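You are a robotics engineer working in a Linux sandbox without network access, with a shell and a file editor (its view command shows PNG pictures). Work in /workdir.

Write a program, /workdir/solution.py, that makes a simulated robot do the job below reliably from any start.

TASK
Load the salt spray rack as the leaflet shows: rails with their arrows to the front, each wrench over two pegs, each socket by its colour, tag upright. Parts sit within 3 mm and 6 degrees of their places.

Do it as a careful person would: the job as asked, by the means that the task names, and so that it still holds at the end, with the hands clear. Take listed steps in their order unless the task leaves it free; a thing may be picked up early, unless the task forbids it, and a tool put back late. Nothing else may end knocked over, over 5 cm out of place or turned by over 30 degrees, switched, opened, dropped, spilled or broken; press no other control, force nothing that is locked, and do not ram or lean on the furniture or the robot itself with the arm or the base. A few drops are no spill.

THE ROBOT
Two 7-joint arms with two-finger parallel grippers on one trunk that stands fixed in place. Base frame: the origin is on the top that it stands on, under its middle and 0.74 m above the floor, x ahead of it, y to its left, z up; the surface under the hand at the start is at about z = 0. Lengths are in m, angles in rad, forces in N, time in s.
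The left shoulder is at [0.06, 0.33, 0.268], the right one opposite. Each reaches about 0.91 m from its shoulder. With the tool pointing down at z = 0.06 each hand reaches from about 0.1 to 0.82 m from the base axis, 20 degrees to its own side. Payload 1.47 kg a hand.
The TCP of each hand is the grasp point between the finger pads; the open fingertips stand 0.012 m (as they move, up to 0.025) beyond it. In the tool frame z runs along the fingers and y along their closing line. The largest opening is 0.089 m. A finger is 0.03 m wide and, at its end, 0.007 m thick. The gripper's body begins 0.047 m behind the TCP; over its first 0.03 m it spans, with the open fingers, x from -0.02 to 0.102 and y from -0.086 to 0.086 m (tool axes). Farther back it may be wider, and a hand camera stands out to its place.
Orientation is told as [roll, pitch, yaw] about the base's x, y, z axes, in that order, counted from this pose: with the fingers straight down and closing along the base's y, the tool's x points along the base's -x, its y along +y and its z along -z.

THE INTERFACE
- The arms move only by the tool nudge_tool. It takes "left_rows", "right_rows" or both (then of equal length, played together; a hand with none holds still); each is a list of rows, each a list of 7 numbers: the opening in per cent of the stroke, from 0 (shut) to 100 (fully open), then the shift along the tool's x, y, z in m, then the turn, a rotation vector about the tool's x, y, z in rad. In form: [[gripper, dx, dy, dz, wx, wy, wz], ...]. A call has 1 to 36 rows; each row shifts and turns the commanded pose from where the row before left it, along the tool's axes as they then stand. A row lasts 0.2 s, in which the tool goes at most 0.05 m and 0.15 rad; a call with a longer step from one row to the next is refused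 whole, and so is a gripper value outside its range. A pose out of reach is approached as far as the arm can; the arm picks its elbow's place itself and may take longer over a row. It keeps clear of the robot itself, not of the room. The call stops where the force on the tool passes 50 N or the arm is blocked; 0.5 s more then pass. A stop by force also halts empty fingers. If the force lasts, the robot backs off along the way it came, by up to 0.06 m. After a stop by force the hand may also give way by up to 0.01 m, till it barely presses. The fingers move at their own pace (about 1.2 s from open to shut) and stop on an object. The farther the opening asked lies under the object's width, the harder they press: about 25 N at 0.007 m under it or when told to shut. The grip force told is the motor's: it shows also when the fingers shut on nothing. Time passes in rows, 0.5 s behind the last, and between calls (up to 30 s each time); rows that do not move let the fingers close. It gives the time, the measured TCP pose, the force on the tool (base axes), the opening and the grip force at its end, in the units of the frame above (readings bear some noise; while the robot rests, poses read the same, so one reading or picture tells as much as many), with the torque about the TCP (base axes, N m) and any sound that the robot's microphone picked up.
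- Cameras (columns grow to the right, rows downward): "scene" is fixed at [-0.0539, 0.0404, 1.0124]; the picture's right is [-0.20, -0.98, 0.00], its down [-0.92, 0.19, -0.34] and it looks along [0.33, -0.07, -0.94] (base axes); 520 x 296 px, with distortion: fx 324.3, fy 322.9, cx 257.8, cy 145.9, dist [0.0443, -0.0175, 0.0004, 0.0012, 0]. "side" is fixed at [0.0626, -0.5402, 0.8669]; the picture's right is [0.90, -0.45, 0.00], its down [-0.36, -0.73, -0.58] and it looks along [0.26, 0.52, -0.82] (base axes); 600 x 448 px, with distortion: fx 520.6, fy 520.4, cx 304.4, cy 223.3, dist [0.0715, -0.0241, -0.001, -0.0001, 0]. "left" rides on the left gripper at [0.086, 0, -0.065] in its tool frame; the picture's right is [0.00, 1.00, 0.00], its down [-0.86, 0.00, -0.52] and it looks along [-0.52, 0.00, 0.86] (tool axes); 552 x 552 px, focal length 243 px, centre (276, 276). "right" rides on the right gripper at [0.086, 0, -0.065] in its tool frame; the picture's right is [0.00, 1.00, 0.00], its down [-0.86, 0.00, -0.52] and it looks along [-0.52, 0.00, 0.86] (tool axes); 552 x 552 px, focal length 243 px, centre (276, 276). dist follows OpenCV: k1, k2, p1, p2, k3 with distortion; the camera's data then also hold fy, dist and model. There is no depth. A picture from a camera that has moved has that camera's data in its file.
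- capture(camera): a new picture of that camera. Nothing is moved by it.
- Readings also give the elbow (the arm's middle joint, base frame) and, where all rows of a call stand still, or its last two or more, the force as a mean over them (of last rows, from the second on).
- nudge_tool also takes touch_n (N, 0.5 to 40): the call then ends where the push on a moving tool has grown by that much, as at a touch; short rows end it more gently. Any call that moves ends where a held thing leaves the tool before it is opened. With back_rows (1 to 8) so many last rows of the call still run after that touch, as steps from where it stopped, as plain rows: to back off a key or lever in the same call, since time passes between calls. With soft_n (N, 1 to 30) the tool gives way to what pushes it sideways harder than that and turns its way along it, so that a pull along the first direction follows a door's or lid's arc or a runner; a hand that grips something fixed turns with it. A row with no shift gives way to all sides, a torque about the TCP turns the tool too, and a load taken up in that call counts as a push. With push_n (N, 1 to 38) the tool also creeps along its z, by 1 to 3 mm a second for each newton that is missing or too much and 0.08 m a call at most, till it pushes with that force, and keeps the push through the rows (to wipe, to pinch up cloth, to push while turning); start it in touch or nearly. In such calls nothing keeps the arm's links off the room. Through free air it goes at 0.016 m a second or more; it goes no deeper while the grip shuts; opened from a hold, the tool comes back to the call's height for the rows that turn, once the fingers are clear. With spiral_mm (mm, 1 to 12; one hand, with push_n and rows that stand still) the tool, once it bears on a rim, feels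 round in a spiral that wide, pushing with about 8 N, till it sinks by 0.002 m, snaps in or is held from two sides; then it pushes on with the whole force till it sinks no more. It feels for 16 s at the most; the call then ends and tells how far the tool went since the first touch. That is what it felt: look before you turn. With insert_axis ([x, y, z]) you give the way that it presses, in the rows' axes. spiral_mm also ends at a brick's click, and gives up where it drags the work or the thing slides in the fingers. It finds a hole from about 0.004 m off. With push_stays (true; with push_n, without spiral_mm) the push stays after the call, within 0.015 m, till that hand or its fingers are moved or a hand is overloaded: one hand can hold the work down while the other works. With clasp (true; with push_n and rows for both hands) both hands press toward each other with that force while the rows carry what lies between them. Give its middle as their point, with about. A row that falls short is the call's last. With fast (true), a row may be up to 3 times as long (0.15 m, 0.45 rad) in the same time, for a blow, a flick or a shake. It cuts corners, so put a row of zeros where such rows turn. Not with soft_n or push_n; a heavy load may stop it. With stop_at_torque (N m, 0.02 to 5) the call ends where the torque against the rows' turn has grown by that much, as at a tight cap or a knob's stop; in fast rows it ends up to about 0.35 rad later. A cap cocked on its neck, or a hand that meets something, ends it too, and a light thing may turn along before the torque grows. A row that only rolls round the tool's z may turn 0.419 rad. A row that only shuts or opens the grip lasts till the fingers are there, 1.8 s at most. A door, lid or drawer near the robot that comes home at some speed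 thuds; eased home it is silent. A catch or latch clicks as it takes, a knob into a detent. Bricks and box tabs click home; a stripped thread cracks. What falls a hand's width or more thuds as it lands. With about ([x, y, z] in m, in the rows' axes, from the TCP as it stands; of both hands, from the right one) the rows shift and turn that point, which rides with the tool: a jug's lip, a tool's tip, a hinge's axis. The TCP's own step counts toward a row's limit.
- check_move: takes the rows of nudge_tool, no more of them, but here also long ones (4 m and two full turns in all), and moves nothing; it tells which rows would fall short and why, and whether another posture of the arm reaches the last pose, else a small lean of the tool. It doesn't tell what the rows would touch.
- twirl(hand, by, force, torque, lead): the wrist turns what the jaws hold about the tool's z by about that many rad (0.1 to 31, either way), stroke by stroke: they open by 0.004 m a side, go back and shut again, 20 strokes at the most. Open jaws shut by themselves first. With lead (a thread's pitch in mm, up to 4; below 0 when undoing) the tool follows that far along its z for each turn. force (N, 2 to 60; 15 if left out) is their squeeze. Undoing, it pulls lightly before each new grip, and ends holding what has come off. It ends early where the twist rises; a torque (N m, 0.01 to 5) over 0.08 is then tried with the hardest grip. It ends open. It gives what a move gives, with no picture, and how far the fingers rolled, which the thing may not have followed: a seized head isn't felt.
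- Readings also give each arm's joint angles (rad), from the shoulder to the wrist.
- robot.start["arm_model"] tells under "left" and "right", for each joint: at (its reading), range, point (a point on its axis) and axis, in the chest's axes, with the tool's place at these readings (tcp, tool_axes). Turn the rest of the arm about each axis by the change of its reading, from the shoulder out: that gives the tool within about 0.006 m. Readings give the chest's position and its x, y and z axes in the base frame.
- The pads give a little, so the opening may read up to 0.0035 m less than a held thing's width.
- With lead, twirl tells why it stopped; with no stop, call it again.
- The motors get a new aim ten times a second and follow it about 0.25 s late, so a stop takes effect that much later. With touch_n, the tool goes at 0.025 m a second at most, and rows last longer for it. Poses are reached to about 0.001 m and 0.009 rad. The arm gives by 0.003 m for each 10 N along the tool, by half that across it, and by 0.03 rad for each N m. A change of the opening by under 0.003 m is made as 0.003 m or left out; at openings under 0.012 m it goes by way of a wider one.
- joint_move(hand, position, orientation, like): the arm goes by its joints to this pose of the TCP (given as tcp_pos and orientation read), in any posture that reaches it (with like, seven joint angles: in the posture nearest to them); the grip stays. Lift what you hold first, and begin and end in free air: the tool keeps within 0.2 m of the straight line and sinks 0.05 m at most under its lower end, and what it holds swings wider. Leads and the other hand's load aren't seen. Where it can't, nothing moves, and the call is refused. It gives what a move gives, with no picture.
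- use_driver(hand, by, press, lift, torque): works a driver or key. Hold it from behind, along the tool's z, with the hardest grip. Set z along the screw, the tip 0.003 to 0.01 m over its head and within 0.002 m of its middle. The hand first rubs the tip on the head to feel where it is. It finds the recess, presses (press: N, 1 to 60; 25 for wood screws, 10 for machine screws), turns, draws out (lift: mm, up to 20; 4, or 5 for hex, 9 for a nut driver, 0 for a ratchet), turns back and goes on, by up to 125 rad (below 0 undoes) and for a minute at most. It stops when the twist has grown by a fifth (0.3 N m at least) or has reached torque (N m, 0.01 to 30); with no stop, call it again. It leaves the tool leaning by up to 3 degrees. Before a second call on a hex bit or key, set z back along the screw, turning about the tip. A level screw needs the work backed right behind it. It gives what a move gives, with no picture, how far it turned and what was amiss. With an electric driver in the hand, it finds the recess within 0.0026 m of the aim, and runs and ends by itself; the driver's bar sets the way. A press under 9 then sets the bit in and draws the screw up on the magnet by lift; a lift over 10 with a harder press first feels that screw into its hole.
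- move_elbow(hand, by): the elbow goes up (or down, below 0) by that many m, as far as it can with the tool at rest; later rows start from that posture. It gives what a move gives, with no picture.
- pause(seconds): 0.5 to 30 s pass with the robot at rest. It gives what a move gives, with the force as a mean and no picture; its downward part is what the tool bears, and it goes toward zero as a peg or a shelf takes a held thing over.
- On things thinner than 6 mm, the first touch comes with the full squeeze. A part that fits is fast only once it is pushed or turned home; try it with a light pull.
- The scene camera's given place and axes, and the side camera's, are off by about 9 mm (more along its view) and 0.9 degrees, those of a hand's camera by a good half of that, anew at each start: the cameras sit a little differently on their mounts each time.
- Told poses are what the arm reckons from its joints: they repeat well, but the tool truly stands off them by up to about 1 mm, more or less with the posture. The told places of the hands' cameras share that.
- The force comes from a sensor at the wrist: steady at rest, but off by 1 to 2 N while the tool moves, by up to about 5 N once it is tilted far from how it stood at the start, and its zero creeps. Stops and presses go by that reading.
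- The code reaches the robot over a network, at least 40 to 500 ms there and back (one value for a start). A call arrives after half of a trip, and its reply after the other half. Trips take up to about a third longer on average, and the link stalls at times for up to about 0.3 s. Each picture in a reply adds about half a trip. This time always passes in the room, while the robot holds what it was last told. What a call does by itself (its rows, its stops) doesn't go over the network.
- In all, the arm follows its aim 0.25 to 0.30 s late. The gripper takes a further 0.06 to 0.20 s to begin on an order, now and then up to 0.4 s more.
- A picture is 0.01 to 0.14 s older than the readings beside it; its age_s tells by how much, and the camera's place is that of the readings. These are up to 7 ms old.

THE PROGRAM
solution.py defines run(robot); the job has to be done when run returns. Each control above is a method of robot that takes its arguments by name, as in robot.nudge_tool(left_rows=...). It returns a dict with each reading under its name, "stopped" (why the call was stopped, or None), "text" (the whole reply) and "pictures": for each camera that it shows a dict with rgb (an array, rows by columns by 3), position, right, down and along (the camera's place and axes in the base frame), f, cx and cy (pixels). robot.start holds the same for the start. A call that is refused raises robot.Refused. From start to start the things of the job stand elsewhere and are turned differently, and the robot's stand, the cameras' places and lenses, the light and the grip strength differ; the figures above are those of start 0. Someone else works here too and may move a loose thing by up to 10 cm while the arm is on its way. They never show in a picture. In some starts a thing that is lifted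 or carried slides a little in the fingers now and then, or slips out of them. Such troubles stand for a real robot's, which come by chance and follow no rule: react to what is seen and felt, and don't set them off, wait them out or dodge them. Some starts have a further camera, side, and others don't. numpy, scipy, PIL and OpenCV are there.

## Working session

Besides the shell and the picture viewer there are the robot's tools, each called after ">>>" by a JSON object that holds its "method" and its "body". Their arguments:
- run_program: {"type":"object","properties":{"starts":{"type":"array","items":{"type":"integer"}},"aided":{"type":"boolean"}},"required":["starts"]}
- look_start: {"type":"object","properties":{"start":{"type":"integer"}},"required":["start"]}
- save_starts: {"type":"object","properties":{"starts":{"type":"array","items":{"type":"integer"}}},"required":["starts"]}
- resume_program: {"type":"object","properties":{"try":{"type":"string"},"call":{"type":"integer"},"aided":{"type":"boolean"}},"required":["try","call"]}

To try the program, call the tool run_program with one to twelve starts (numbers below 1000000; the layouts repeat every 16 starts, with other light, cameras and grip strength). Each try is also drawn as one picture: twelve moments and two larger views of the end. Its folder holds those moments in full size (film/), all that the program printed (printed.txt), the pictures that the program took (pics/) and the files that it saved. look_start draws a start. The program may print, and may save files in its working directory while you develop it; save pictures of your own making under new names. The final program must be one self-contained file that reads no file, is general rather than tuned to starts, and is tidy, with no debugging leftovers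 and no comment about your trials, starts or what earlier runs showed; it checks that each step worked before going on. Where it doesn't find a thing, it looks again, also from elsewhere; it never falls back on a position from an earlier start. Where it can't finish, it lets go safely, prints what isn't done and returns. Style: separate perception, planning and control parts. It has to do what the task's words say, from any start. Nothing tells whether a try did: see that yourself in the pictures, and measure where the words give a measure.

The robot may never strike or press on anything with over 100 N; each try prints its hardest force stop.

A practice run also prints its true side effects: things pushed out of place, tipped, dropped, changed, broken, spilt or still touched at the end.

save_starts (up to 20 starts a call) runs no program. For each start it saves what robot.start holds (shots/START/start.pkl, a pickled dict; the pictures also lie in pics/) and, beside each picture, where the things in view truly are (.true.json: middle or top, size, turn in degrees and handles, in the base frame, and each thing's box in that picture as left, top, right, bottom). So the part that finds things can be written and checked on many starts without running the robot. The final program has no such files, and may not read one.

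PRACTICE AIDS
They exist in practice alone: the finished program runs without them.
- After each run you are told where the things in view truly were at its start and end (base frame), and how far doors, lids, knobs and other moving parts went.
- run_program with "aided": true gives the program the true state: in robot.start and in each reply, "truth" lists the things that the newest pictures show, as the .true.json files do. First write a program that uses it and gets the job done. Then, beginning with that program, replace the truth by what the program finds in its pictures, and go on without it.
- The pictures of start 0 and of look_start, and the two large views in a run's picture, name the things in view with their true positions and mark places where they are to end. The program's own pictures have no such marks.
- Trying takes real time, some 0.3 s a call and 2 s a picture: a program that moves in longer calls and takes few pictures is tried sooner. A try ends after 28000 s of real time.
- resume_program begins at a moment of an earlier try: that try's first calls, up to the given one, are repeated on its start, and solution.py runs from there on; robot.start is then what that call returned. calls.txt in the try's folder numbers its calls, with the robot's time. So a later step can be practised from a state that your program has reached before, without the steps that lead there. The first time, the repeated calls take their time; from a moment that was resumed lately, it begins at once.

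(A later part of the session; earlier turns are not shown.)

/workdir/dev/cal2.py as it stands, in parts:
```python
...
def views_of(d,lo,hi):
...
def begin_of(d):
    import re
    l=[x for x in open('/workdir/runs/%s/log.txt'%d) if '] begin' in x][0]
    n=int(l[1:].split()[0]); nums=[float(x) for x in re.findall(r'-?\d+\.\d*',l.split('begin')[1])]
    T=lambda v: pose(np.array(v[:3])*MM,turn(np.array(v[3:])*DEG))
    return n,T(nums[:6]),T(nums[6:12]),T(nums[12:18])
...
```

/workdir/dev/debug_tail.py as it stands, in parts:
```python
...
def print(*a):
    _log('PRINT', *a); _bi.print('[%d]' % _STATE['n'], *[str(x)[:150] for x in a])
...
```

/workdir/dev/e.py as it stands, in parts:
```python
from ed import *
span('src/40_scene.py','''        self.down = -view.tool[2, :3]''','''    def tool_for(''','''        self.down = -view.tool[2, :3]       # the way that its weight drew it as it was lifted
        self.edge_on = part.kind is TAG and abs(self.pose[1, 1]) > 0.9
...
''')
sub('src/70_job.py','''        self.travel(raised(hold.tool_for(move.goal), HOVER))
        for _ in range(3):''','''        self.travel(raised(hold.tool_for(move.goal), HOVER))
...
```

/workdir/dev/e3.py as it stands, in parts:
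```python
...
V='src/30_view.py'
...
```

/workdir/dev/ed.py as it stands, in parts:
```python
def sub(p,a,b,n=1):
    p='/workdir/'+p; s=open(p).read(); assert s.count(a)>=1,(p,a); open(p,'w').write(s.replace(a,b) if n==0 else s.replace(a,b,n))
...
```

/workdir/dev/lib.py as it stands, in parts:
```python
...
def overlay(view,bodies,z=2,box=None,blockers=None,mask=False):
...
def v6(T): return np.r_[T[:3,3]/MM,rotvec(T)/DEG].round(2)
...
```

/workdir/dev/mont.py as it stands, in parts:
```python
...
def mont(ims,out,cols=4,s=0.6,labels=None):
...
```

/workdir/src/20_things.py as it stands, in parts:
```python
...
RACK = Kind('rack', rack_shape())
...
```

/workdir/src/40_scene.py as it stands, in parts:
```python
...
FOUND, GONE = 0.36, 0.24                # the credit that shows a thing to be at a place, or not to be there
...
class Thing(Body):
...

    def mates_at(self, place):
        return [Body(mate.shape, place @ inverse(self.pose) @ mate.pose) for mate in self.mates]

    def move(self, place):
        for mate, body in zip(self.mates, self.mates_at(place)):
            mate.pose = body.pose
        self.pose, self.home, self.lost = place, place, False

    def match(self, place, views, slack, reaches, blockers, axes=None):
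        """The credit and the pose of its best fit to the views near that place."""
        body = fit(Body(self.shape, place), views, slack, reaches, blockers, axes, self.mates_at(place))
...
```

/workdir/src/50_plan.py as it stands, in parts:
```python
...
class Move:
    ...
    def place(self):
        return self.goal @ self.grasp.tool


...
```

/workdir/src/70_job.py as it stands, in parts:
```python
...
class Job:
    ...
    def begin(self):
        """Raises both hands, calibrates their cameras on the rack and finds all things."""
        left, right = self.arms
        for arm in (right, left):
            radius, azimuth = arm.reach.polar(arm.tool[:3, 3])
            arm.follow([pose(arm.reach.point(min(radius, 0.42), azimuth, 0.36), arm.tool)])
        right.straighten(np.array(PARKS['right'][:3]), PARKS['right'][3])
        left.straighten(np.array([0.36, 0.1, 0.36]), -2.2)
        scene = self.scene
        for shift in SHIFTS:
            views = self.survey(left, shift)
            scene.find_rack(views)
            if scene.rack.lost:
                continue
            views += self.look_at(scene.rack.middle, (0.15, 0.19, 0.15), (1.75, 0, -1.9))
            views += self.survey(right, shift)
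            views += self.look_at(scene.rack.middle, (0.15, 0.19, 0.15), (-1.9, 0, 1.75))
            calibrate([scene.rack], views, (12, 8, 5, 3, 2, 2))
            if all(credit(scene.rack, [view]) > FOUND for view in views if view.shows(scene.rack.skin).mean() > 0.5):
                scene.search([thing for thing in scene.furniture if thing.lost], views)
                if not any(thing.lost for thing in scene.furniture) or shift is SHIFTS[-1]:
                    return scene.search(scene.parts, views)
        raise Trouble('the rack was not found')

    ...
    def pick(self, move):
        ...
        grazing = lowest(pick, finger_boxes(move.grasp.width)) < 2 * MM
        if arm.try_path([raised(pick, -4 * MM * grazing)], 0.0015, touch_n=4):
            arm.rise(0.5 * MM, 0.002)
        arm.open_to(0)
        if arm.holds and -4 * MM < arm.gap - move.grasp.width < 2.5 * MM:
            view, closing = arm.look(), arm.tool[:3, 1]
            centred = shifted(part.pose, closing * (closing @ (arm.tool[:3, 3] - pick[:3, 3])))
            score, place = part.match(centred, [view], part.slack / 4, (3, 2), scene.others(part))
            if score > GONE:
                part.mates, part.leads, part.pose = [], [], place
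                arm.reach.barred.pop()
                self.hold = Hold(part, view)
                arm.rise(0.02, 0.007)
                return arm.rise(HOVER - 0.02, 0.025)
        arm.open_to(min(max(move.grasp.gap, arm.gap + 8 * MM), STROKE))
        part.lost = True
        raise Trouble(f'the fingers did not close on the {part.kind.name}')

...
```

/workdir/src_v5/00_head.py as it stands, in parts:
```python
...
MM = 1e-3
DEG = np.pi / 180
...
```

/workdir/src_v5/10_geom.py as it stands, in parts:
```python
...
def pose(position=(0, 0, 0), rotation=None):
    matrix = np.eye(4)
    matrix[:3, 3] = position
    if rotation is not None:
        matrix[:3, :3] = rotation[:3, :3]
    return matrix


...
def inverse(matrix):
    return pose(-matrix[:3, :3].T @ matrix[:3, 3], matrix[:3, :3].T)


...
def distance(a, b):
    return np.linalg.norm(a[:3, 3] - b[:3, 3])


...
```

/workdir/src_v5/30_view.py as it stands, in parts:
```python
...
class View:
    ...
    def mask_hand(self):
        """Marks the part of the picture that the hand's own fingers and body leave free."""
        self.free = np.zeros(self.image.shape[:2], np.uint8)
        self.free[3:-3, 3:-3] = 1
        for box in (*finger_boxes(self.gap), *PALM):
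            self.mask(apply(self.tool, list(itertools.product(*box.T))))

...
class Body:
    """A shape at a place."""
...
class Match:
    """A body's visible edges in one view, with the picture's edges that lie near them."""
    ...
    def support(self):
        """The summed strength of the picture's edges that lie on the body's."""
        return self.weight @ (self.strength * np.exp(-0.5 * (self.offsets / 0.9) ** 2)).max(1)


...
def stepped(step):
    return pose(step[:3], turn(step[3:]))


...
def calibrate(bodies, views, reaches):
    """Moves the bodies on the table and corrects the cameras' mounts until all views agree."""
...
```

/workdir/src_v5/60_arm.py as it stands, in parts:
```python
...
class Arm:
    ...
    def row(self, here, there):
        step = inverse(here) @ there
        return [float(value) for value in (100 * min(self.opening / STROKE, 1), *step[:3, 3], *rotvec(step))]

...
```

```bash
cd /workdir; cat > dev/cal3.py <<'EOF'
from cal2 import *
def sup(b,V,k):
    s=np.sum([(m.support(),m.weight.sum()) for m in (Match(b,v,2) for v in V if v.side==k) if m.size],0); return round(float(s[0]/s[1]),3)
for d in sys.argv[1:]:
    n,cl,cr,rack=begin_of(d); V,cams=views_of(d,n-28,n)
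    out=[]
    cams['left'].correction=cl; cams['right'].correction=cr; b=Body(RACK.shape,rack)
    print(d,'run   ',{k:(sup(b,V,k),v6(cams[k].correction)) for k in cams})
    for rep in range(1):
        calibrate([b],V,(20,16,12,8,5,3,2,2))
        print(d,'again ',{k:(sup(b,V,k),v6(cams[k].correction)) for k in cams},flush=True)
EOF
cd dev; time OMP_NUM_THREADS=1 python3 cal3.py $(ls ../runs | grep -E '^02[012]_') | cut -c5-
```

```text
start80 run    {'left': (0.742, array([ 2.24, -0.1 , -5.82, -0.38,  0.05, -0.23])), 'right': (0.761, array([-1.42, -8.62,  1.06,  0.08,  0.88,  0.19]))}
start80 again  {'left': (0.742, array([ 2.24, -0.09, -5.82, -0.38,  0.05, -0.23])), 'right': (0.762, array([-1.42, -8.62,  1.06,  0.08,  0.88,  0.19]))}
start81 run    {'left': (0.739, array([-4.67,  6.83, -3.65,  0.26, -0.18,  0.04])), 'right': (0.603, array([-0.16,  4.6 , -6.76,  0.21,  0.44, -0.08]))}
start81 again  {'left': (0.739, array([-4.67,  6.83, -3.65,  0.26, -0.18,  0.04])), 'right': (0.603, array([-0.17,  4.59, -6.77,  0.21,  0.44, -0.08]))}
start82 run    {'left': (0.74, array([-0.97,  2.48,  6.4 , -0.27, -0.77,  0.59])), 'right': (0.793, array([-0.01, -2.32,  3.28,  0.2 , -0.2 ,  0.15]))}
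start82 again  {'left': (0.739, array([-0.97,  2.48,  6.4 , -0.27, -0.77,  0.59])), 'right': (0.793, array([-0.01, -2.32,  3.28,  0.2 , -0.19,  0.15]))}
start83 run    {'left': (0.718, array([ 0.42,  2.22,  0.06, -0.07,  0.1 ,  0.06])), 'right': (0.678, array([-3.05, -2.34,  4.21, -0.3 , -0.19,  0.02]))}
start83 again  {'left': (0.718, array([ 0.42,  2.22,  0.05, -0.07,  0.1 ,  0.06])), 'right': (0.677, array([-3.05, -2.34,  4.21, -0.3 , -0.19,  0.02]))}
start84 run    {'left': (0.741, array([ 0.31,  2.35,  5.33, -0.04,  0.08, -0.01])), 'right': (0.786, array([-2.8 ,  1.12,  1.28,  0.03,  0.06, -0.18]))}
start84 again  {'left': (0.741, array([ 0.31,  2.35,  5.33, -0.04,  0.08, -0.01])), 'right': (0.786, array([-2.8 ,  1.12,  1.28,  0.03,  0.06, -0.18]))}
start85 run    {'left': (0.681, array([-2.62, -2.33, -0.85, -0.33,  0.27,  0.15])), 'right': (0.645, array([ 4.14, -2.55,  1.54,  0.22,  0.52, -0.08]))}
start85 again  {'left': (0.681, array([-2.62, -2.34, -0.85, -0.33,  0.27,  0.15])), 'right': (0.644, array([ 4.14, -2.55,  1.55,  0.22,  0.52, -0.08]))}
start86 run    {'left': (0.733, array([-1.14,  4.49, -5.68, -0.04,  0.11, -0.13])), 'right': (0.711, array([-2.54, -3.64,  4.99,  0.26, -0.13, -0.57]))}
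start86 again  {'left': (0.733, array([-1.14,  4.49, -5.68, -0.04,  0.11, -0.13])), 'right': (0.709, array([-2.54, -3.64,  4.99,  0.26, -0.13, -0.57]))}
start87 run    {'left': (0.789, array([ 0.84, -2.45, -0.85,  0.08,  0.22, -0.68])), 'right': (0.711, array([ 1.49,  4.87, -1.75, -0.11,  0.34,  0.46]))}
start87 again  {'left': (0.789, array([ 0.84, -2.45, -0.85,  0.08,  0.22, -0.68])), 'right': (0.713, array([ 1.49,  4.87, -1.75, -0.11,  0.34,  0.46]))}
start88 run    {'left': (0.792, array([-1.27,  0.44,  1.23, -0.11, -0.45, -0.07])), 'right': (0.789, array([ 1.35, -2.26,  6.48,  0.01, -0.2 , -0.11]))}
start88 again  {'left': (0.792, array([-1.27,  0.44,  1.23, -0.11, -0.45, -0.07])), 'right': (0.788, array([ 1.35, -2.26,  6.48,  0.01, -0.2 , -0.11]))}
start89 run    {'left': (0.78, array([-0.65, -0.29,  5.84,  0.15, -0.2 ,  0.38])), 'right': (0.787, array([-3.19, -0.01, -1.25,  0.46,  0.18,  0.32]))}
start89 again  {'left': (0.78, array([-0.64, -0.3 ,  5.84,  0.15, -0.2 ,  0.38])), 'right': (0.787, array([-3.19, -0.01, -1.26,  0.46,  0.18,  0.32]))}
start90 run    {'left': (0.694, array([ 1.86,  1.41, -2.44, -0.43, -0.3 , -0.37])), 'right': (0.753, array([ -7.42,   0.47, -12.76,  -0.39,   0.12,   0.23]))}
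start90 again  {'left': (0.694, array([ 1.86,  1.41, -2.44, -0.43, -0.3 , -0.37])), 'right': (0.752, array([ -7.41,   0.47, -12.77,  -0.39,   0.12,   0.23]))}
start91 run    {'left': (0.726, array([-1.08,  4.91,  9.42, -0.12, -0.21,  0.15])), 'right': (0.732, array([-3.29, -3.86, -6.91,  0.3 ,  0.01, -0.16]))}
start91 again  {'left': (0.725, array([-1.08,  4.91,  9.42, -0.12, -0.21,  0.15])), 'right': (0.733, array([-3.28, -3.87, -6.91,  0.3 ,  0.01, -0.16]))}
start92 run    {'left': (0.632, array([ 6.9 , -0.31,  7.47,  0.02,  0.  ,  0.11])), 'right': (0.56, array([ 1.27,  0.63, -1.8 , -0.53, -0.3 ,  0.01]))}
start92 again  {'left': (0.634, array([ 6.9 , -0.3 ,  7.48,  0.02,  0.  ,  0.11])), 'right': (0.558, array([ 1.27,  0.6 , -1.8 , -0.54, -0.3 ,  0.02]))}
start93 run    {'left': (0.742, array([ 4.07, -7.13, -6.89,  0.49,  0.21, -0.83])), 'right': (0.716, array([ 5.04,  0.46, -1.49,  0.2 , -0.17, -0.27]))}
start93 again  {'left': (0.742, array([ 4.07, -7.13, -6.89,  0.49,  0.21, -0.83])), 'right': (0.717, array([ 5.04,  0.46, -1.49,  0.2 , -0.17, -0.27]))}
start94 run    {'left': (0.746, array([ 6.75, -0.61, -3.56, -0.35, -0.17, -0.41])), 'right': (0.756, array([ 2.57, -3.52, -4.74, -0.23,  0.07, -0.57]))}
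start94 again  {'left': (0.746, array([ 6.75, -0.61, -3.56, -0.35, -0.17, -0.41])), 'right': (0.755, array([ 2.57, -3.52, -4.74, -0.23,  0.07, -0.57]))}
start95 run    {'left': (0.695, array([ 0.34, -3.49, -0.45, -0.13,  0.56, -0.53])), 'right': (0.793, array([ 0.71,  2.05, 16.06,  0.02, -0.03, -0.1 ]))}
start95 again  {'left': (0.696, array([ 0.34, -3.49, -0.45, -0.13,  0.56, -0.53])), 'right': (0.794, array([ 0.71,  2.05, 16.06,  0.03, -0.03, -0.1 ]))}
start96 run    {'left': (0.679, array([-0.41, -0.95,  6.09,  0.13,  0.3 , -0.06])), 'right': (0.736, array([ 2.02,  0.42, -1.08,  0.16, -0.35,  0.26]))}
start96 again  {'left': (0.679, array([-0.41, -0.95,  6.09,  0.13,  0.29, -0.06])), 'right': (0.737, array([ 2.02,  0.42, -1.08,  0.16, -0.35,  0.26]))}
real	0m51.257s
user	0m50.327s
sys	0m0.444s
```

```bash
cd /workdir; cat > dev/cal4.py <<'EOF'
from cal2 import *
def sup(b,V,k):
    return [round(float(m.support()/m.weight.sum()),2) for m in (Match(b,v,2) for v in V if v.side==k) if m.size]
ims=[]
for d in sys.argv[1:]:
    n,cl,cr,rack=begin_of(d); V,cams=views_of(d,n-28,n)
    for dz in (0,-12,-6,6,12):
        cams['left'].correction=cl; cams['right'].correction=cr@pose((0,0,dz*MM)); b=Body(RACK.shape,rack)
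        calibrate([b],V,(12,8,5,3,2,2))
        print(d,dz,sup(b,V,'right'),v6(cams['right'].correction),flush=True)
    cams['left'].correction=cl; cams['right'].correction=cr; b=Body(RACK.shape,rack)
    ims+=[overlay(v,[b],2,'auto') for v in V[-3:]]
mont(ims,'/workdir/v/a.png',3,1)
EOF
cd dev; OMP_NUM_THREADS=1 python3 cal4.py 022_start92 020_start81; python3 -c "
import cv2; print(cv2.imread('/workdir/v/a.png').shape)"
```

```text
022_start92 0 [0.7, 0.45, 0.59, 0.53] [ 1.28  0.59 -1.8  -0.54 -0.3   0.02]
022_start92 -12 [0.7, 0.45, 0.59, 0.53] [ 1.27  0.6  -1.8  -0.54 -0.3   0.02]
022_start92 -6 [0.7, 0.45, 0.59, 0.53] [ 1.25  0.64 -1.82 -0.53 -0.3   0.02]
022_start92 6 [0.7, 0.45, 0.59, 0.53] [ 1.27  0.62 -1.8  -0.54 -0.3   0.01]
022_start92 12 [0.7, 0.46, 0.59, 0.53] [ 1.34  0.44 -1.68 -0.57 -0.31  0.01]
020_start81 0 [0.38, 0.69, 0.53, 0.75, 0.53] [-0.15  4.57 -6.76  0.2   0.44 -0.08]
020_start81 -12 [0.39, 0.7, 0.52, 0.76, 0.53] [-0.19  4.58 -6.79  0.2   0.45 -0.08]
020_start81 -6 [0.38, 0.7, 0.52, 0.75, 0.53] [-0.17  4.54 -6.78  0.19  0.44 -0.08]
020_start81 6 [0.38, 0.7, 0.52, 0.75, 0.53] [-0.17  4.56 -6.78  0.2   0.45 -0.08]
020_start81 12 [0.38, 0.7, 0.52, 0.75, 0.53] [-0.17  4.43 -6.78  0.17  0.44 -0.08]
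(1442, 2742, 3)
```

View /workdir/v/a.png

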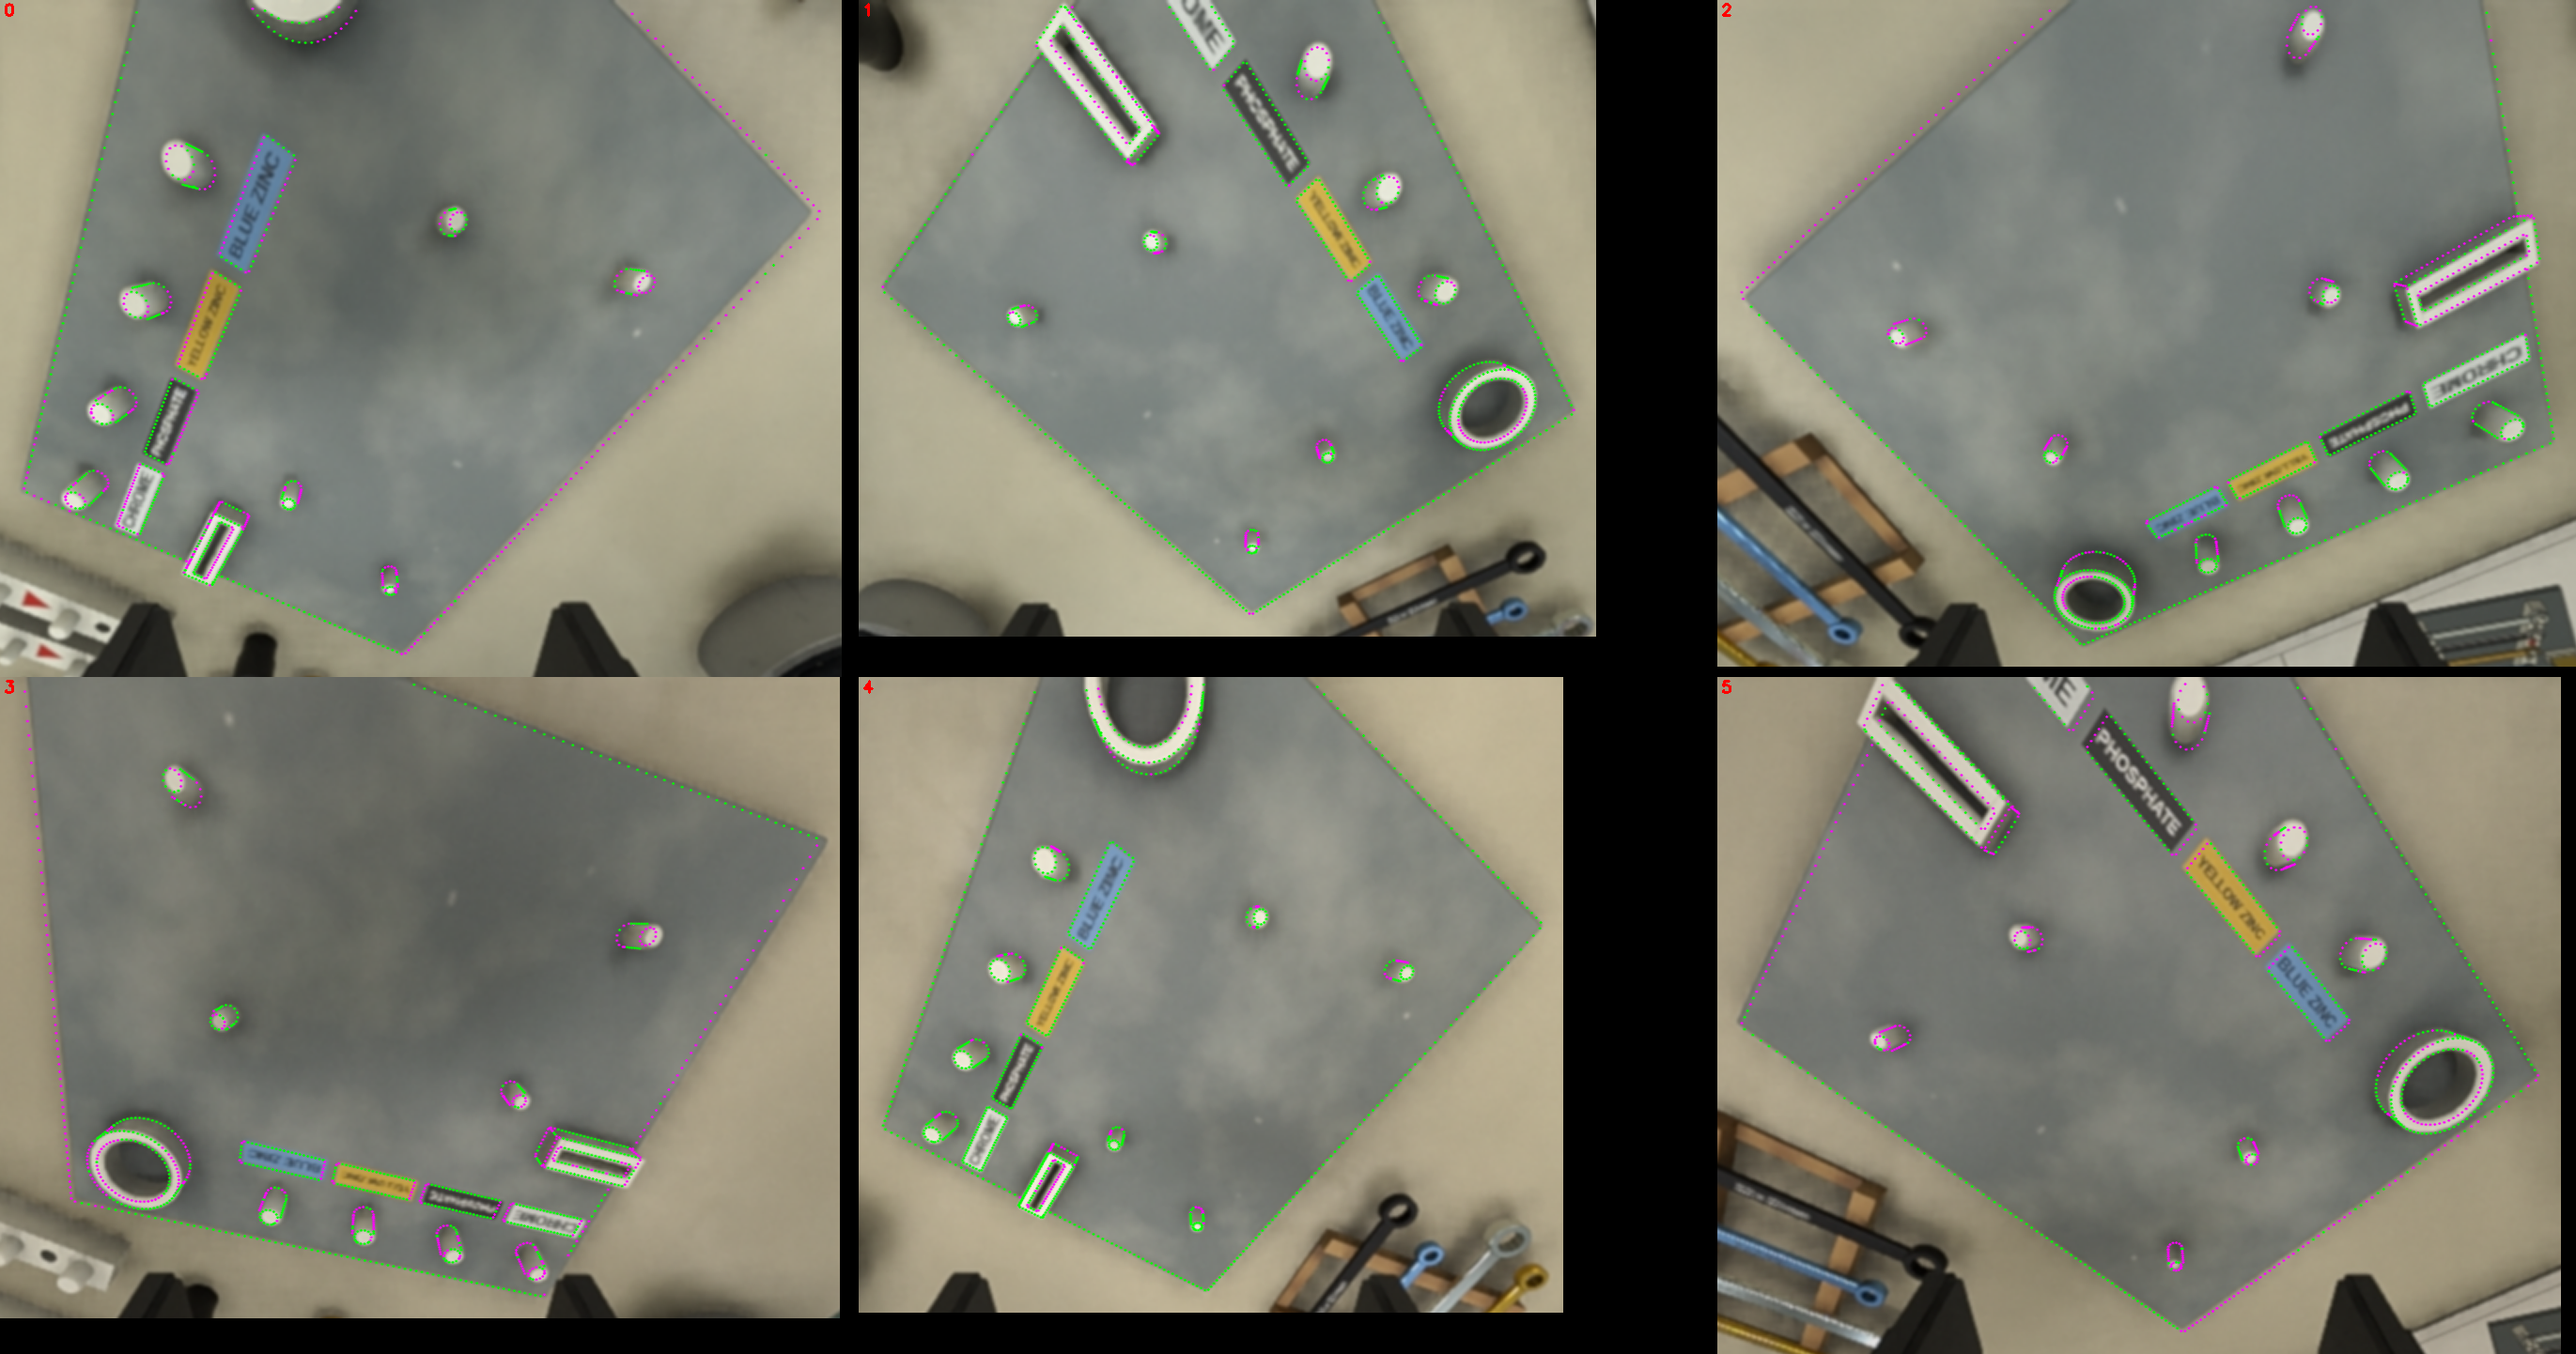

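```bash
cd /workdir; cat > dev/cal5.py <<'EOF'
from cal2 import *
rng=np.random.default_rng(1)
S={'old':(12,8,5,3,2,2),'w20':(20,16,12,8,5,3,2,2),'w28':(28,20,14,10,7,5,3,2,2)}
res={k:[] for k in S}
for d in sys.argv[1:]:
    n,cl,cr,rack=begin_of(d); V,cams=views_of(d,n-28,n)
    for t in range(5):
        e=rng.normal(0,[7*MM,7*MM,14*MM,.8*DEG,.8*DEG,.8*DEG]); row=[]
        for k,s in S.items():
            cams['left'].correction=cl@stepped(rng.normal(0,[.5*MM]*3+[.05*DEG]*3)); cams['right'].correction=cr@stepped(e); b=Body(RACK.shape,rack)
            for v in V: v.mask_hand()
            calibrate([b],V,s); err=distance(cams['right'].correction,cr)/MM; res[k].append(err); row.append(round(err,1))
        print(d,v6(stepped(e)),row,flush=True)
print({k:np.mean(np.array(v)<0.5) for k,v in res.items()})
EOF
cd dev; time OMP_NUM_THREADS=1 python3 cal5.py 022_start95 022_start92 020_start81 021_start88 021_start90 020_start84 | cut -c5-
```

```text
start95 [ 2.42  5.75  4.63 -1.04  0.72  0.36] [np.float64(7.2), np.float64(0.0), np.float64(0.0)]
start95 [-18.98 -13.22  -2.45  -0.34   0.17   0.17] [np.float64(23.0), np.float64(0.0), np.float64(0.0)]
start95 [ 4.16  6.24  4.49 -0.65  0.59 -0.4 ] [np.float64(2.9), np.float64(0.0), np.float64(0.0)]
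start95 [-5.68  5.27  3.55  0.72 -0.28 -1.19] [np.float64(0.0), np.float64(0.0), np.float64(0.0)]
start95 [ -0.97   0.23 -19.95   0.27  -0.52   0.69] [np.float64(9.2), np.float64(0.0), np.float64(0.0)]
start92 [ 10.67 -10.67 -34.53   0.49   2.04  -0.8 ] [np.float64(43.2), np.float64(38.2), np.float64(26.7)]
start92 [ 3.58 -2.95 -3.2   0.34  0.23 -0.93] [np.float64(0.0), np.float64(0.1), np.float64(0.0)]
start92 [-4.15 -0.88 -1.01  0.09 -0.02  0.14] [np.float64(0.0), np.float64(0.0), np.float64(0.0)]
start92 [  6.74 -18.98   0.58  -1.29   0.89   0.13] [np.float64(13.1), np.float64(0.0), np.float64(0.0)]
start92 [-3.07 -1.45 -4.67  0.05 -0.23  0.6 ] [np.float64(0.0), np.float64(0.0), np.float64(0.0)]
start81 [ 0.67 -1.25  2.84 -1.28  1.45 -0.48] [np.float64(0.2), np.float64(0.2), np.float64(0.2)]
start81 [ 0.28 -9.53  0.39 -0.04  0.72 -0.73] [np.float64(0.1), np.float64(0.0), np.float64(0.0)]
start81 [ -9.74  -1.58 -12.26   0.8    0.12   0.63] [np.float64(5.2), np.float64(0.0), np.float64(0.0)]
start81 [-4.43 -5.66 -5.13 -0.09 -1.12 -0.03] [np.float64(0.4), np.float64(0.0), np.float64(0.1)]
start81 [  3.39  11.2  -31.93   0.21  -0.88   0.47] [np.float64(10.5), np.float64(0.1), np.float64(0.1)]
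start88 [  4.72   7.04 -10.3   -0.04   0.03   0.95] [np.float64(0.0), np.float64(0.0), np.float64(0.0)]
start88 [-6.32 -1.29 -1.35  0.91  0.46 -0.6 ] [np.float64(0.0), np.float64(0.0), np.float64(0.0)]
start88 [  8.27  -7.02 -31.92   0.61  -0.96  -0.26] [np.float64(29.8), np.float64(15.2), np.float64(0.0)]
start88 [12.2   1.23 -2.72 -0.54  0.47  0.04] [np.float64(0.0), np.float64(0.0), np.float64(0.0)]
start88 [ 1.37 12.85  0.73  1.09  1.41  0.06] [np.float64(0.0), np.float64(0.0), np.float64(0.0)]
start90 [-1.67  3.58 14.03  0.32  2.04 -0.07] [np.float64(3.6), np.float64(0.0), np.float64(0.0)]
start90 [ -8.41   7.77 -12.43   0.53   0.47   0.21] [np.float64(0.0), np.float64(0.0), np.float64(0.0)]
start90 [-10.37 -13.93 -18.16  -0.45  -0.46   0.49] [np.float64(33.2), np.float64(0.0), np.float64(0.0)]
start90 [ -5.38 -10.47  13.46   1.05   0.64   0.19] [np.float64(0.0), np.float64(0.0), np.float64(0.0)]
start90 [-12.67  -8.72  -1.78   0.25   0.55  -0.27] [np.float64(11.2), np.float64(0.0), np.float64(0.0)]
start84 [-5.98  4.94 26.54  0.31  0.25  1.49] [np.float64(18.9), np.float64(0.0), np.float64(0.0)]
start84 [-5.92  3.33 -4.53  2.18  1.47 -0.17] [np.float64(0.0), np.float64(0.0), np.float64(0.0)]
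start84 [-3.85  7.21  2.44 -0.48 -0.86 -0.42] [np.float64(0.0), np.float64(0.0), np.float64(0.0)]
start84 [ -2.93 -10.23  10.99   0.23  -0.42   0.69] [np.float64(0.0), np.float64(0.0), np.float64(0.0)]
start84 [ -5.12  -9.6  -23.73  -0.44  -0.44  -0.5 ] [np.float64(22.3), np.float64(0.0), np.float64(0.0)]
d': np.float64(0.5333333333333333), 'w20': np.float64(0.9333333333333333), 'w28': np.float64(0.9666666666666667)}
real	3m16.389s
user	3m9.664s
sys	0m1.099s
```

```bash
cd /workdir; cp -r src src_v6; cat dev/ed.py; cat dev/t4.py; python3 - <<'EOF'
import sys; sys.path.insert(0,'dev')
from ed import *
sub('40_scene.py','''    def mates_at(self, place):
        return [Body(mate.shape, place @ inverse(self.pose) @ mate.pose) for mate in self.mates]

    def move(self, place):
        for mate, body in zip(self.mates, self.mates_at(place)):
            mate.pose = body.pose
        self.pose, self.home, self.lost = place, place, False
''','''    def mates_at(self, place):
        """Its mates, if it were at that place. They go along only while it is upright."""
        return [Body(mate.shape, place @ inverse(self.pose) @ mate.pose) for mate in self.mates if place[2, 2] > 0.98]

    def move(self, place):
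        bodies = self.mates_at(place)
        for mate, body in zip(self.mates, bodies):
            mate.pose = body.pose
        self.pose, self.home, self.lost, self.mates = place, place, False, self.mates if bodies else []
''')
sub('70_job.py','''            if score > GONE:
''','''            if score > GONE or move.grasp.width < 4.5 * MM:     # between the fingers, little shows of a thin part
''')
sub('70_job.py','(12, 8, 5, 3, 2, 2))','(28, 20, 14, 10, 7, 5, 3, 2, 2))')
EOF
diff -r src src_v6 | grep -c '^[<>]'
```

```text
def sub(p,a,b,n=1):
    p='/workdir/'+p; s=open(p).read(); assert s.count(a)>=1,(p,a); open(p,'w').write(s.replace(a,b) if n==0 else s.replace(a,b,n))
def span(p,a,b,new):
    p='/workdir/'+p; s=open(p).read(); i=s.index(a); j=s.index(b,i+1) if b else len(s); open(p,'w').write(s[:i]+new+s[j:])
from lib import *
names=[n if n[0]=='0' else '016_start'+n for n in sys.argv[1:]] or case_names()
for name in names:
    S,views,area=load_case(name); A=case_scene(name,True)[0] if name[:3]>'015' else None
    lost=[p for p in (S.rack,*S.parts) if p.lost]; t=time.time(); S.search(lost,views,area,True); t=time.time()-t
    for p in lost:
        old=A and (A.rack,*A.parts)[(S.rack,*S.parts).index(p)]
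        same='' if old is None else 'same' if (old.lost and p.lost) or (not old.lost and not p.lost and np.linalg.norm(old.middle-p.middle)<0.004 and angle_between(old.pose[:3,2],p.pose[:3,2])<0.3) else 'DIFF(was %s)'%('lost' if old.lost else (old.middle/MM).round())
        if p.lost: print(name[4:],p.kind.name,'LOST',same); continue
        print(name[4:],'%.0fs'%t,p.kind.name,(p.middle/MM).round(),p.pose[:3,2].round(2),'F' if p.slack is FALLEN else 'R','%.2f'%credit(p,views,S.others(p,*p.mates)),same,flush=True)
0Traceback (most recent call last):
  File "<stdin>", line 3, in <module>
  File "/workdir/dev/ed.py", line 2, in sub
    p='/workdir/'+p; s=open(p).read(); assert s.count(a)>=1,(p,a); open(p,'w').write(s.replace(a,b) if n==0 else s.replace(a,b,n))
                       ~~~~^^^
FileNotFoundError: [Errno 2] No such file or directory: '/workdir/40_scene.py'
```

```bash
cd /workdir; python3 - <<'EOF'
import sys; sys.path.insert(0,'dev')
from ed import *
sub('src/40_scene.py','''    def mates_at(self, place):
        return [Body(mate.shape, place @ inverse(self.pose) @ mate.pose) for mate in self.mates]

    def move(self, place):
        for mate, body in zip(self.mates, self.mates_at(place)):
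            mate.pose = body.pose
        self.pose, self.home, self.lost = place, place, False
''','''    def mates_at(self, place):
        """Its mates, if it were at that place. They go along only while it is upright."""
        return [Body(mate.shape, place @ inverse(self.pose) @ mate.pose) for mate in self.mates if place[2, 2] > 0.98]

    def move(self, place):
        bodies = self.mates_at(place)
        for mate, body in zip(self.mates, bodies):
            mate.pose = body.pose
        self.pose, self.home, self.lost, self.mates = place, place, False, self.mates if bodies else []
''')
sub('src/70_job.py','''            if score > GONE:
''','''            if score > GONE or move.grasp.width < 4.5 * MM:     # between the fingers, little shows of a thin part
''')
sub('src/70_job.py','(12, 8, 5, 3, 2, 2))','(28, 20, 14, 10, 7, 5, 3, 2, 2))')
EOF
cat src/20_things.py; ls dev/cases | grep 022_start92; cd dev; OMP_NUM_THREADS=1 python3 t4.py $(ls cases | grep 022_start92 | sed 's/.pkl//')
```

```text
# ======================================================================================
# The things of the job (measures in mm) and their places on the rack
# ======================================================================================

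MAST = np.array([-60, 0]) * MM
COLOURS = ('silver', 'black', 'gold', 'blue')           # of the sockets and the wrenches
PLATE = 14.0                                            # height of the rack's plate
SOCKET_PEGS = [(-112.0 + 48 * k, 85.2) for k in range(4)]
LABEL_Y = 63.3
RING, SLOT = (98.2, 78.3), (-113.3, 20.1)
RAIL_PLACE, RAIL_SPLAY = (75.2, -35.55), 15.9 * DEG     # of the right rail; the left one mirrors it
RAIL_PEGS = {'blue': (54.7, 3.35), 'gold': (18.25, 4.43), 'black': (-18.2, 5.5), 'silver': (-54.6, 6.55)}
# Half the length between the rings, their outer radius and thickness, both bores, the shaft's width.
WRENCHES = {'blue': (60.1, 8.2, 7.4, (4.3, 4.85), 8.4), 'gold': (70.1, 9.7, 8.0, (5.35, 5.9), 9.7),
            'black': (80.2, 11.2, 8.6, (6.45, 7.05), 10.9), 'silver': (90.1, 12.7, 9.2, (7.65, 8.15), 12.1)}


def peg(shape, x, y, z0, z1, radius):
    shape.lathe(x, y, [(z0, radius), (z1 - 2, radius), (z1, radius - 1.15)])


def rack_shape():
    shape = Shape('slate', spacing=3.5, grain=7)
    shape.box(0, 0, 0, 13.6, 275.3, 231.6)
    plate = shape.hulls.pop()           # only its sides are closed to a search, for things may lie on it
    shape.hulls += [plate[[k, (k + 1) % 4, k + 4, (k + 1) % 4 + 4]] for k in range(4)]
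    shape.colour, shape.spacing, shape.grain = 'white', 2.0, 3.0
    for (x, y), colour in zip(SOCKET_PEGS, ('white', 'black', 'gold', 'blue')):
        peg(shape, x, y, PLATE, 34, 5.5)
        shape.scrape(x, LABEL_Y, PLATE, 44, 14)
        label = shape.rectangle(x, LABEL_Y, 14.3, 42, 12)
        shape.patch(label, colour, 4)
        shape.hulls.append(label * MM)
    for side, (x, y) in itertools.product((-1, 1), ((65.2, -0.45), (85.2, -70.65))):
        peg(shape, side * x, y, PLATE, 30, 4.0)
    shape.lathe(*RING, [(PLATE, 21), (30, 21)], bore=16.7)
    shape.circle(*RING, 30, 16.7)
    shape.box(*SLOT, PLATE, 26, 44, 16)
    shape.rectangle(*SLOT, 26, 38.1, 7.3)
    shape.scrape(*SLOT, 26, 39, 8)
    return shape


def rail_shape():
    shape = Shape('white')
    shape.box(0, 0, 0, 22, 22, 140)
    for y, radius in RAIL_PEGS.values():
        peg(shape, 0, y, 22, 36, radius)
    for y in (-36.45, 36.45):
        shape.scrape(0, y, 22, 11, 11)
        shape.circle(0, y, 22, 4.43)
    shape.scrape(0, 0, 22, 16, 17)
    shape.outline([(0, -7.7, 22), (7.2, 7.45, 22), (-7.2, 7.45, 22)])
    shape.patch([(-5.5, 6.5, 22), (5.5, 6.5, 22), (0, -5, 22), (0, -5, 22)], 'red', 2)
    return shape


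def wrench_shape(colour):
    half, radius, thickness, bores, width = WRENCHES[colour]
    shape = Shape(colour, spacing=1.5, grain=3)
    for side, bore in zip((-1, 1), bores):
        shape.lathe(side * half, 0, [(-thickness / 2, radius - 0.2), (thickness / 2, radius - 0.3)], bore)
        shape.circle(side * half, 0, thickness / 2, bore)
    shape.spacing = 4.0
    shape.box(0, 0, -2.5, 2.5, 2 * (half - radius + 1), width)
    return shape


def socket_shape(colour):
    shape = Shape(colour, spacing=1.5, grain=3)
    shape.lathe(0, 0, [(0, 11.2), (15, 11.2), (18, 12.7), (37.3, 12.7), (38, 12.1)], bore=10.7)
    shape.outline([(10.7 * np.sin(angle), 10.7 * np.cos(angle), 38) for angle in np.arange(6) * np.pi / 3])
    shape.circle(0, 0, 0, 7.2)
    shape.mirrors = colour == 'silver'
    return shape


def tag_shape():
    shape = Shape('gold', spacing=1.5, grain=3)
    shape.box(0, 0, 0, 46, 36, 4)
    shape.print = np.array([(np.array([x, 2 * side, 38]) * MM, side * Y) for x in range(-14, 15) for side in (-1, 1)])
    return shape


def tube_shape():
    shape = Shape('white', spacing=2.0)
    shape.lathe(0, 0, [(0, 15), (75, 15)], bore=11.85)
    shape.circle(0, 0, 75, 11.85)
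    normals = [turn(angle * DEG * Z) @ X for angle in range(0, 360, 6)]
    shape.print = np.array([((15 * normal + 66 * Z) * MM, normal) for normal in normals])
    return shape


def funnel_shape():
    shape = Shape('orange', spacing=2.0)
    shape.lathe(0, 0, [(0, 9.5), (1.5, 11), (15, 11)], bore=11, rims=(0,))
    shape.lathe(0, 0, [(15, 17.7), (20, 17.7), (34, 28), (46, 28)], bore=25.4, rims=(-1,))
    shape.circle(0, 0, 46, 25.4)
    return shape


def tag_holder_shape():
    shape = Shape('white')
    shape.box(0, 0, 0, 5.7, 52, 36)
    shape.box(0, 0, 5.7, 18, 44, 16)
    return shape


def funnel_holder_shape():
    shape = Shape('white')
    shape.lathe(0, 0, [(0, 26), (5, 26)], bore=16)
    shape.lathe(0, 0, [(5, 16), (24, 16)], bore=11.9)
    shape.circle(0, 0, 24, 11.9)
    return shape


def wrench_rest_shape():
    shape = Shape('wood', spacing=3.5, grain=4)
    for side in (-1, 1):
        shape.box(0, side * 37.5, 0, 14, 170, 12)
        shape.box(side * 80.5, 0, 0, 4, 9, 63)
    return shape


def leaflet_shape():
    shape = Shape('white', spacing=10, grain=8)
    foot, top = ([(-210, y, z), (210, y, z), (210, 193, z), (-210, 193, z)] for y, z in ((0, 2), (186, 264)))
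    shape.solid(foot, top)
    shape.outline([foot[0], foot[1], top[1], top[0]])
    shape.patch([foot[0], foot[1], top[1], top[0]], 'white')
    for side in (0, 1):
        shape.patch([foot[side], foot[3 - side], top[3 - side], top[side]], None)
    shape.spacing = 5
    for picture in ([(60, 12), (143, 12), (143, 79), (60, 79)], [(-153, 28), (-70, 14), (-52, 63), (-135, 75)]):
        corners = np.array([(x, 0.579 * up, 2 + 0.815 * up) for x, up in picture])
        shape.outline(corners)
        shape.patch(corners, 'black')
    return shape


def instrument_stand_shape():
    shape = Shape('slate', spacing=4, grain=6)
    shape.box(0, 0, 0, 8, 188, 63)
    shape.box(0, 0, 102, 110, 188, 40)
    for side in (-1, 1):
        shape.box(side * 91, 0, 8, 102, 6, 40)
    for x, shape.colour, radius, top in ((-58, 'white', 16, 126), (0, 'blue', 12, 127), (58, 'red', 13, 139)):
        shape.lathe(x, 0, [(110, radius), (top, radius)])
    for y, colour in ((-90, 'gold'), (-133, 'orange'), (-176, 'orange')):       # the metal bars that lie behind it
        bar = np.array([(-148, y - 14, 22), (130, y - 14, 22), (130, y + 14, 22), (-148, y + 14, 22)])
        shape.patch(bar, colour, 14)
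        shape.hulls.append(bar * MM)
    return shape


def surroundings_shape():
    """The two walls, the shelf and the tank that bound the work, with a margin, in the instrument stand's frame."""
    shape = Shape(spacing=500, grain=28)
    for a, b in (((345, -400), (345, 1330)), ((345, 1330), (-500, 1330))):
        shape.patch([(*a, 0), (*b, 0), (*b, 620), (*a, 620)], None)
    shape.box(250, -280, 0, 450, 190, 270)
    shape.box(-20, -360, 0, 150, 260, 250)
    return shape


def robot_shape():
    """The robot's two columns and its camera mast, in the base frame."""
    shape = Shape(spacing=50, grain=9)
    for side, (z0, z1, radius) in itertools.product((-1, 1), ((0, 12, 63), (12, 190, 50), (190, 340, 68))):
        shape.lathe(60, side * 330, [(z0, radius), (z1, radius)])
    for side, z in itertools.product((-1, 1), range(0, 340, 9)):    # the robot keeps its hands this far off
        shape.hoop(60, side * 330, z, 71 if z < 190 else 88, None)
    shape.lathe(0, 0, [(0, 50), (68, 50)])
    shape.box(-2, 0, 68, 110, 156, 56)
    shape.lathe(*MAST / MM, [(112, 27), (700, 27)])
    return shape


@dataclass(eq=False)
class Grip:
    """Where a part may be pinched, in mm: how far past that point the fingertips reach, and how far
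    it may lie off the middle of the pads."""
    middle: tuple
    axis: tuple
    width: float
    depths: tuple
    cost: float = 0.0
    offsets: tuple = (0,)


def round_grips(height, width, depths, cost=0.0, offsets=(0, -9, 9)):
    return [Grip((0, 0, height), (np.cos(angle), np.sin(angle), 0), width, depths, cost, offsets)
            for angle in np.arange(0, 180, 15) * DEG]


@dataclass(eq=False)
class Kind:
    """A sort of thing."""
    name: str
    shape: Shape
    period: float = 2 * np.pi           # the turn about z after which it fits as before; 0 if it is round
    stand: float = 0.0                  # the height of its frame where it is laid out
    grips: list = ()
    tumbles: tuple = ()                 # turns (degrees) that bring it from upright to another way to rest
    fine_period: float = None           # the turn after which even its fine features are as the leaflet shows
    guises: tuple = (0,)                # the turns about z (degrees) that only fine features tell apart
    two_ended: bool = False             # whether it looks nearly the same end for end

    @property
    def turns(self):
        """The turns about z at which it fits its place."""
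        return np.arange(0, 2 * np.pi - 1e-6, self.period or 15 * DEG)

    def as_shown(self, yaw):
        """Whether that turn leaves even its fine features as the leaflet shows them."""
        return not self.fine_period or np.cos(2 * np.pi * yaw / self.fine_period) > 0.99

    def lookalikes(self, fallen):
        """The changes of its pose that only its fine features tell."""
        ends = [pose(), pose(2 * self.shape.middle, DOWN)] if fallen and self.two_ended else [pose()]
        return [end @ flat_pose(0, 0, 0, yaw * DEG) for end in ends for yaw in self.guises]

    def rests(self, heights):
        """The poses in which it may rest on surfaces of these heights, its middle over the origin."""
        for height, tumble in itertools.product(heights, ((0, 0, 0), *self.tumbles)):
            rotation = turn(np.multiply(tumble, DEG))
            x, y, _ = rotation @ self.shape.middle
            yield pose((-x, -y, height - (self.shape.corners @ rotation[2]).min()), rotation)


def wrench_kind(colour):
    half, radius, *_, width = WRENCHES[colour]
    spots = [x for x in range(-60, 61, 10) if abs(x) < half - radius - 17]
    grips = [Grip((x, 0, 0), axis, across, (8, 2.2), abs(x) / 15) for x in spots for axis, across in ((Y, width), (Z, 5))]
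    return Kind(f'{colour} wrench', wrench_shape(colour), np.pi, 16.5 * MM, grips, tumbles=((90, 0, 0), (57, 0, 0)),
                fine_period=2 * np.pi, guises=(0, 180))


def socket_kind(colour):
    grips = round_grips(27, 25.4, (9, 3)) + round_grips(21, 25.4, (3,), 3, (-9, 9))
    grips.append(Grip((0, 0, 19), Z, 38, (8, 2), 2, (0, -9, 9)))
    return Kind(f'{colour} socket', socket_shape(colour), 0, grips=grips, tumbles=OVER,
                fine_period=np.pi / 3, guises=(0, 15, 30, 45), two_ended=True)


OVER = ((90, 0, 0), (180, 0, 0))
RACK = Kind('rack', rack_shape())
RAIL = Kind('rail', rail_shape(), tumbles=((0, 90, 0), (0, -90, 0), (90, 0, 0), (-90, 0, 0)), guises=(0, 180),
            grips=[Grip((0, y, 13), X, 22, (8, 2), abs(y) / 40) for y in range(-54, 55, 18)]
            + [Grip((0, y, 18), Z, 36, (9, 6), 2 + abs(y) / 40, (0, -7, 7)) for y, _ in RAIL_PEGS.values()])
TAG = Kind('tag', tag_shape(), np.pi, 6 * MM, tumbles=((90, 0, 0), (0, 90, 0)), two_ended=True,
           grips=[Grip((0, 0, 34), Y, 4, (12, 4)), Grip((0, 0, 23), Y, 4, (1, -9), 1.5, (0, -12, 12)),
                  Grip((0, 0, 34), X, 36, (12, 4, 0.5), 1.5), Grip((0, 0, 12), X, 36, (4, 0.5), 3),
                  Grip((0, 0, 23), Z, 46, (4, 0.5), 3, (0, -12, 12))]
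           + [Grip((0, 0, z), X, 36, (0.5,), 3, (-14.5, 14.5)) for z in (28, 38)])
TUBE = Kind('tube', tube_shape(), 0, tumbles=OVER, two_ended=True,
            grips=round_grips(58, 30, (12, 4)) + round_grips(40, 30, (8, 4), 1) + round_grips(17, 30, (4,), 2)
            + [Grip((0, 0, 37.5), Z, 75, (8, 2), 2, (0, -9, 9))])
FUNNEL = Kind('funnel', funnel_shape(), 0, tumbles=((62.4, 0, 0), *OVER),
              grips=round_grips(40, 56, (10, 4)) + round_grips(7, 22, (5, 2), 2, (0, -11, 11)))
TAG_HOLDER = Kind('tag holder', tag_holder_shape(), np.pi)
INSTRUMENT_STAND = Kind('instrument stand', instrument_stand_shape())
FURNITURE = [Kind('leaflet', leaflet_shape()), INSTRUMENT_STAND,
             Kind('funnel holder', funnel_holder_shape(), 0), Kind('wrench rest', wrench_rest_shape(), np.pi)]
SURROUNDINGS = surroundings_shape()


@dataclass(eq=False)
class Step:
    """A part's place in the rack's frame, and how far it goes down over its pegs or into its hole."""
    name: str
    kind: Kind
    place: np.ndarray
    depth: float


def leaflet_steps():
    def step(name, kind, x, y, z, depth, yaw=0.0):
        return Step(name or kind.name, kind, flat_pose(x * MM, y * MM, z * MM, yaw), depth * MM)

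    x, y = RAIL_PLACE
    steps = [step(f'{name} rail', RAIL, side * x, y, PLATE, 16, side * RAIL_SPLAY)
             for name, side in (('left', -1), ('right', 1))]
    steps += [step('', wrench_kind(colour), 0, y + along * np.cos(RAIL_SPLAY), 36 + WRENCHES[colour][2] / 2, 14)
              for colour, (along, _) in RAIL_PEGS.items()]
    steps += [step('', socket_kind(colour), *place, PLATE, 20) for colour, place in zip(COLOURS, SOCKET_PEGS)]
    return steps + [step('', TAG, *SLOT, PLATE, 12), step('', TUBE, *RING, PLATE, 16),
                    step('', FUNNEL, *RING, 74, 15)]


STEPS = leaflet_steps()
022_start92_255.pkl
022_start92_259.pkl
022_start92_289.pkl
022_start92_293.pkl
022_start92_310.pkl
022_start92_314.pkl
022_start92_331.pkl
022_start92_335.pkl
022_start92_352.pkl
022_start92_356.pkl
022_start92_373.pkl
022_start92_377.pkl
022_start92_404.pkl
start92_255 16s tag [401. 334.  28.] [-0.01  0.    1.  ] R 0.64 DIFF(was [402. 339.  32.])
start92_259 24s tag [401. 334.  29.] [-0.01  0.    1.  ] R 0.58 DIFF(was [401. 339.  34.])
start92_289 3s tag [402. 333.  27.] [-0.01  0.    1.  ] R 0.75 same
start92_293 4s tag [401. 333.  29.] [0.01 0.01 1.  ] R 0.72 same
start92_310 4s tag [401. 333.  27.] [-0.03 -0.   -1.  ] R 0.74 same
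start92_314 20s tag [402. 338.  34.] [ 0.05  1.   -0.01] R 0.69 DIFF(was [401. 333.  29.])
start92_331 4s tag [400. 333.  28.] [-0.04  0.   -1.  ] R 0.75 same
start92_335 6s tag [401. 338.  34.] [ 0.05  1.   -0.01] R 0.74 DIFF(was [401. 333.  29.])
start92_352 4s tag [399. 333.  29.] [ 0.05 -0.    1.  ] R 0.76 same
start92_356 9s tag [400. 338.  34.] [ 0.05  1.   -0.01] R 0.72 DIFF(was [399. 333.  29.])
start92_373 4s tag [399. 333.  28.] [-0.01 -0.    1.  ] R 0.74 DIFF(was [399. 333.  28.])
start92_377 5s tag [399. 333.  29.] [-0.01  0.01  1.  ] R 0.72 same
start92_404 13s tag [348. 114.  37.] [-0.03  0.    1.  ] R 0.67 same
```

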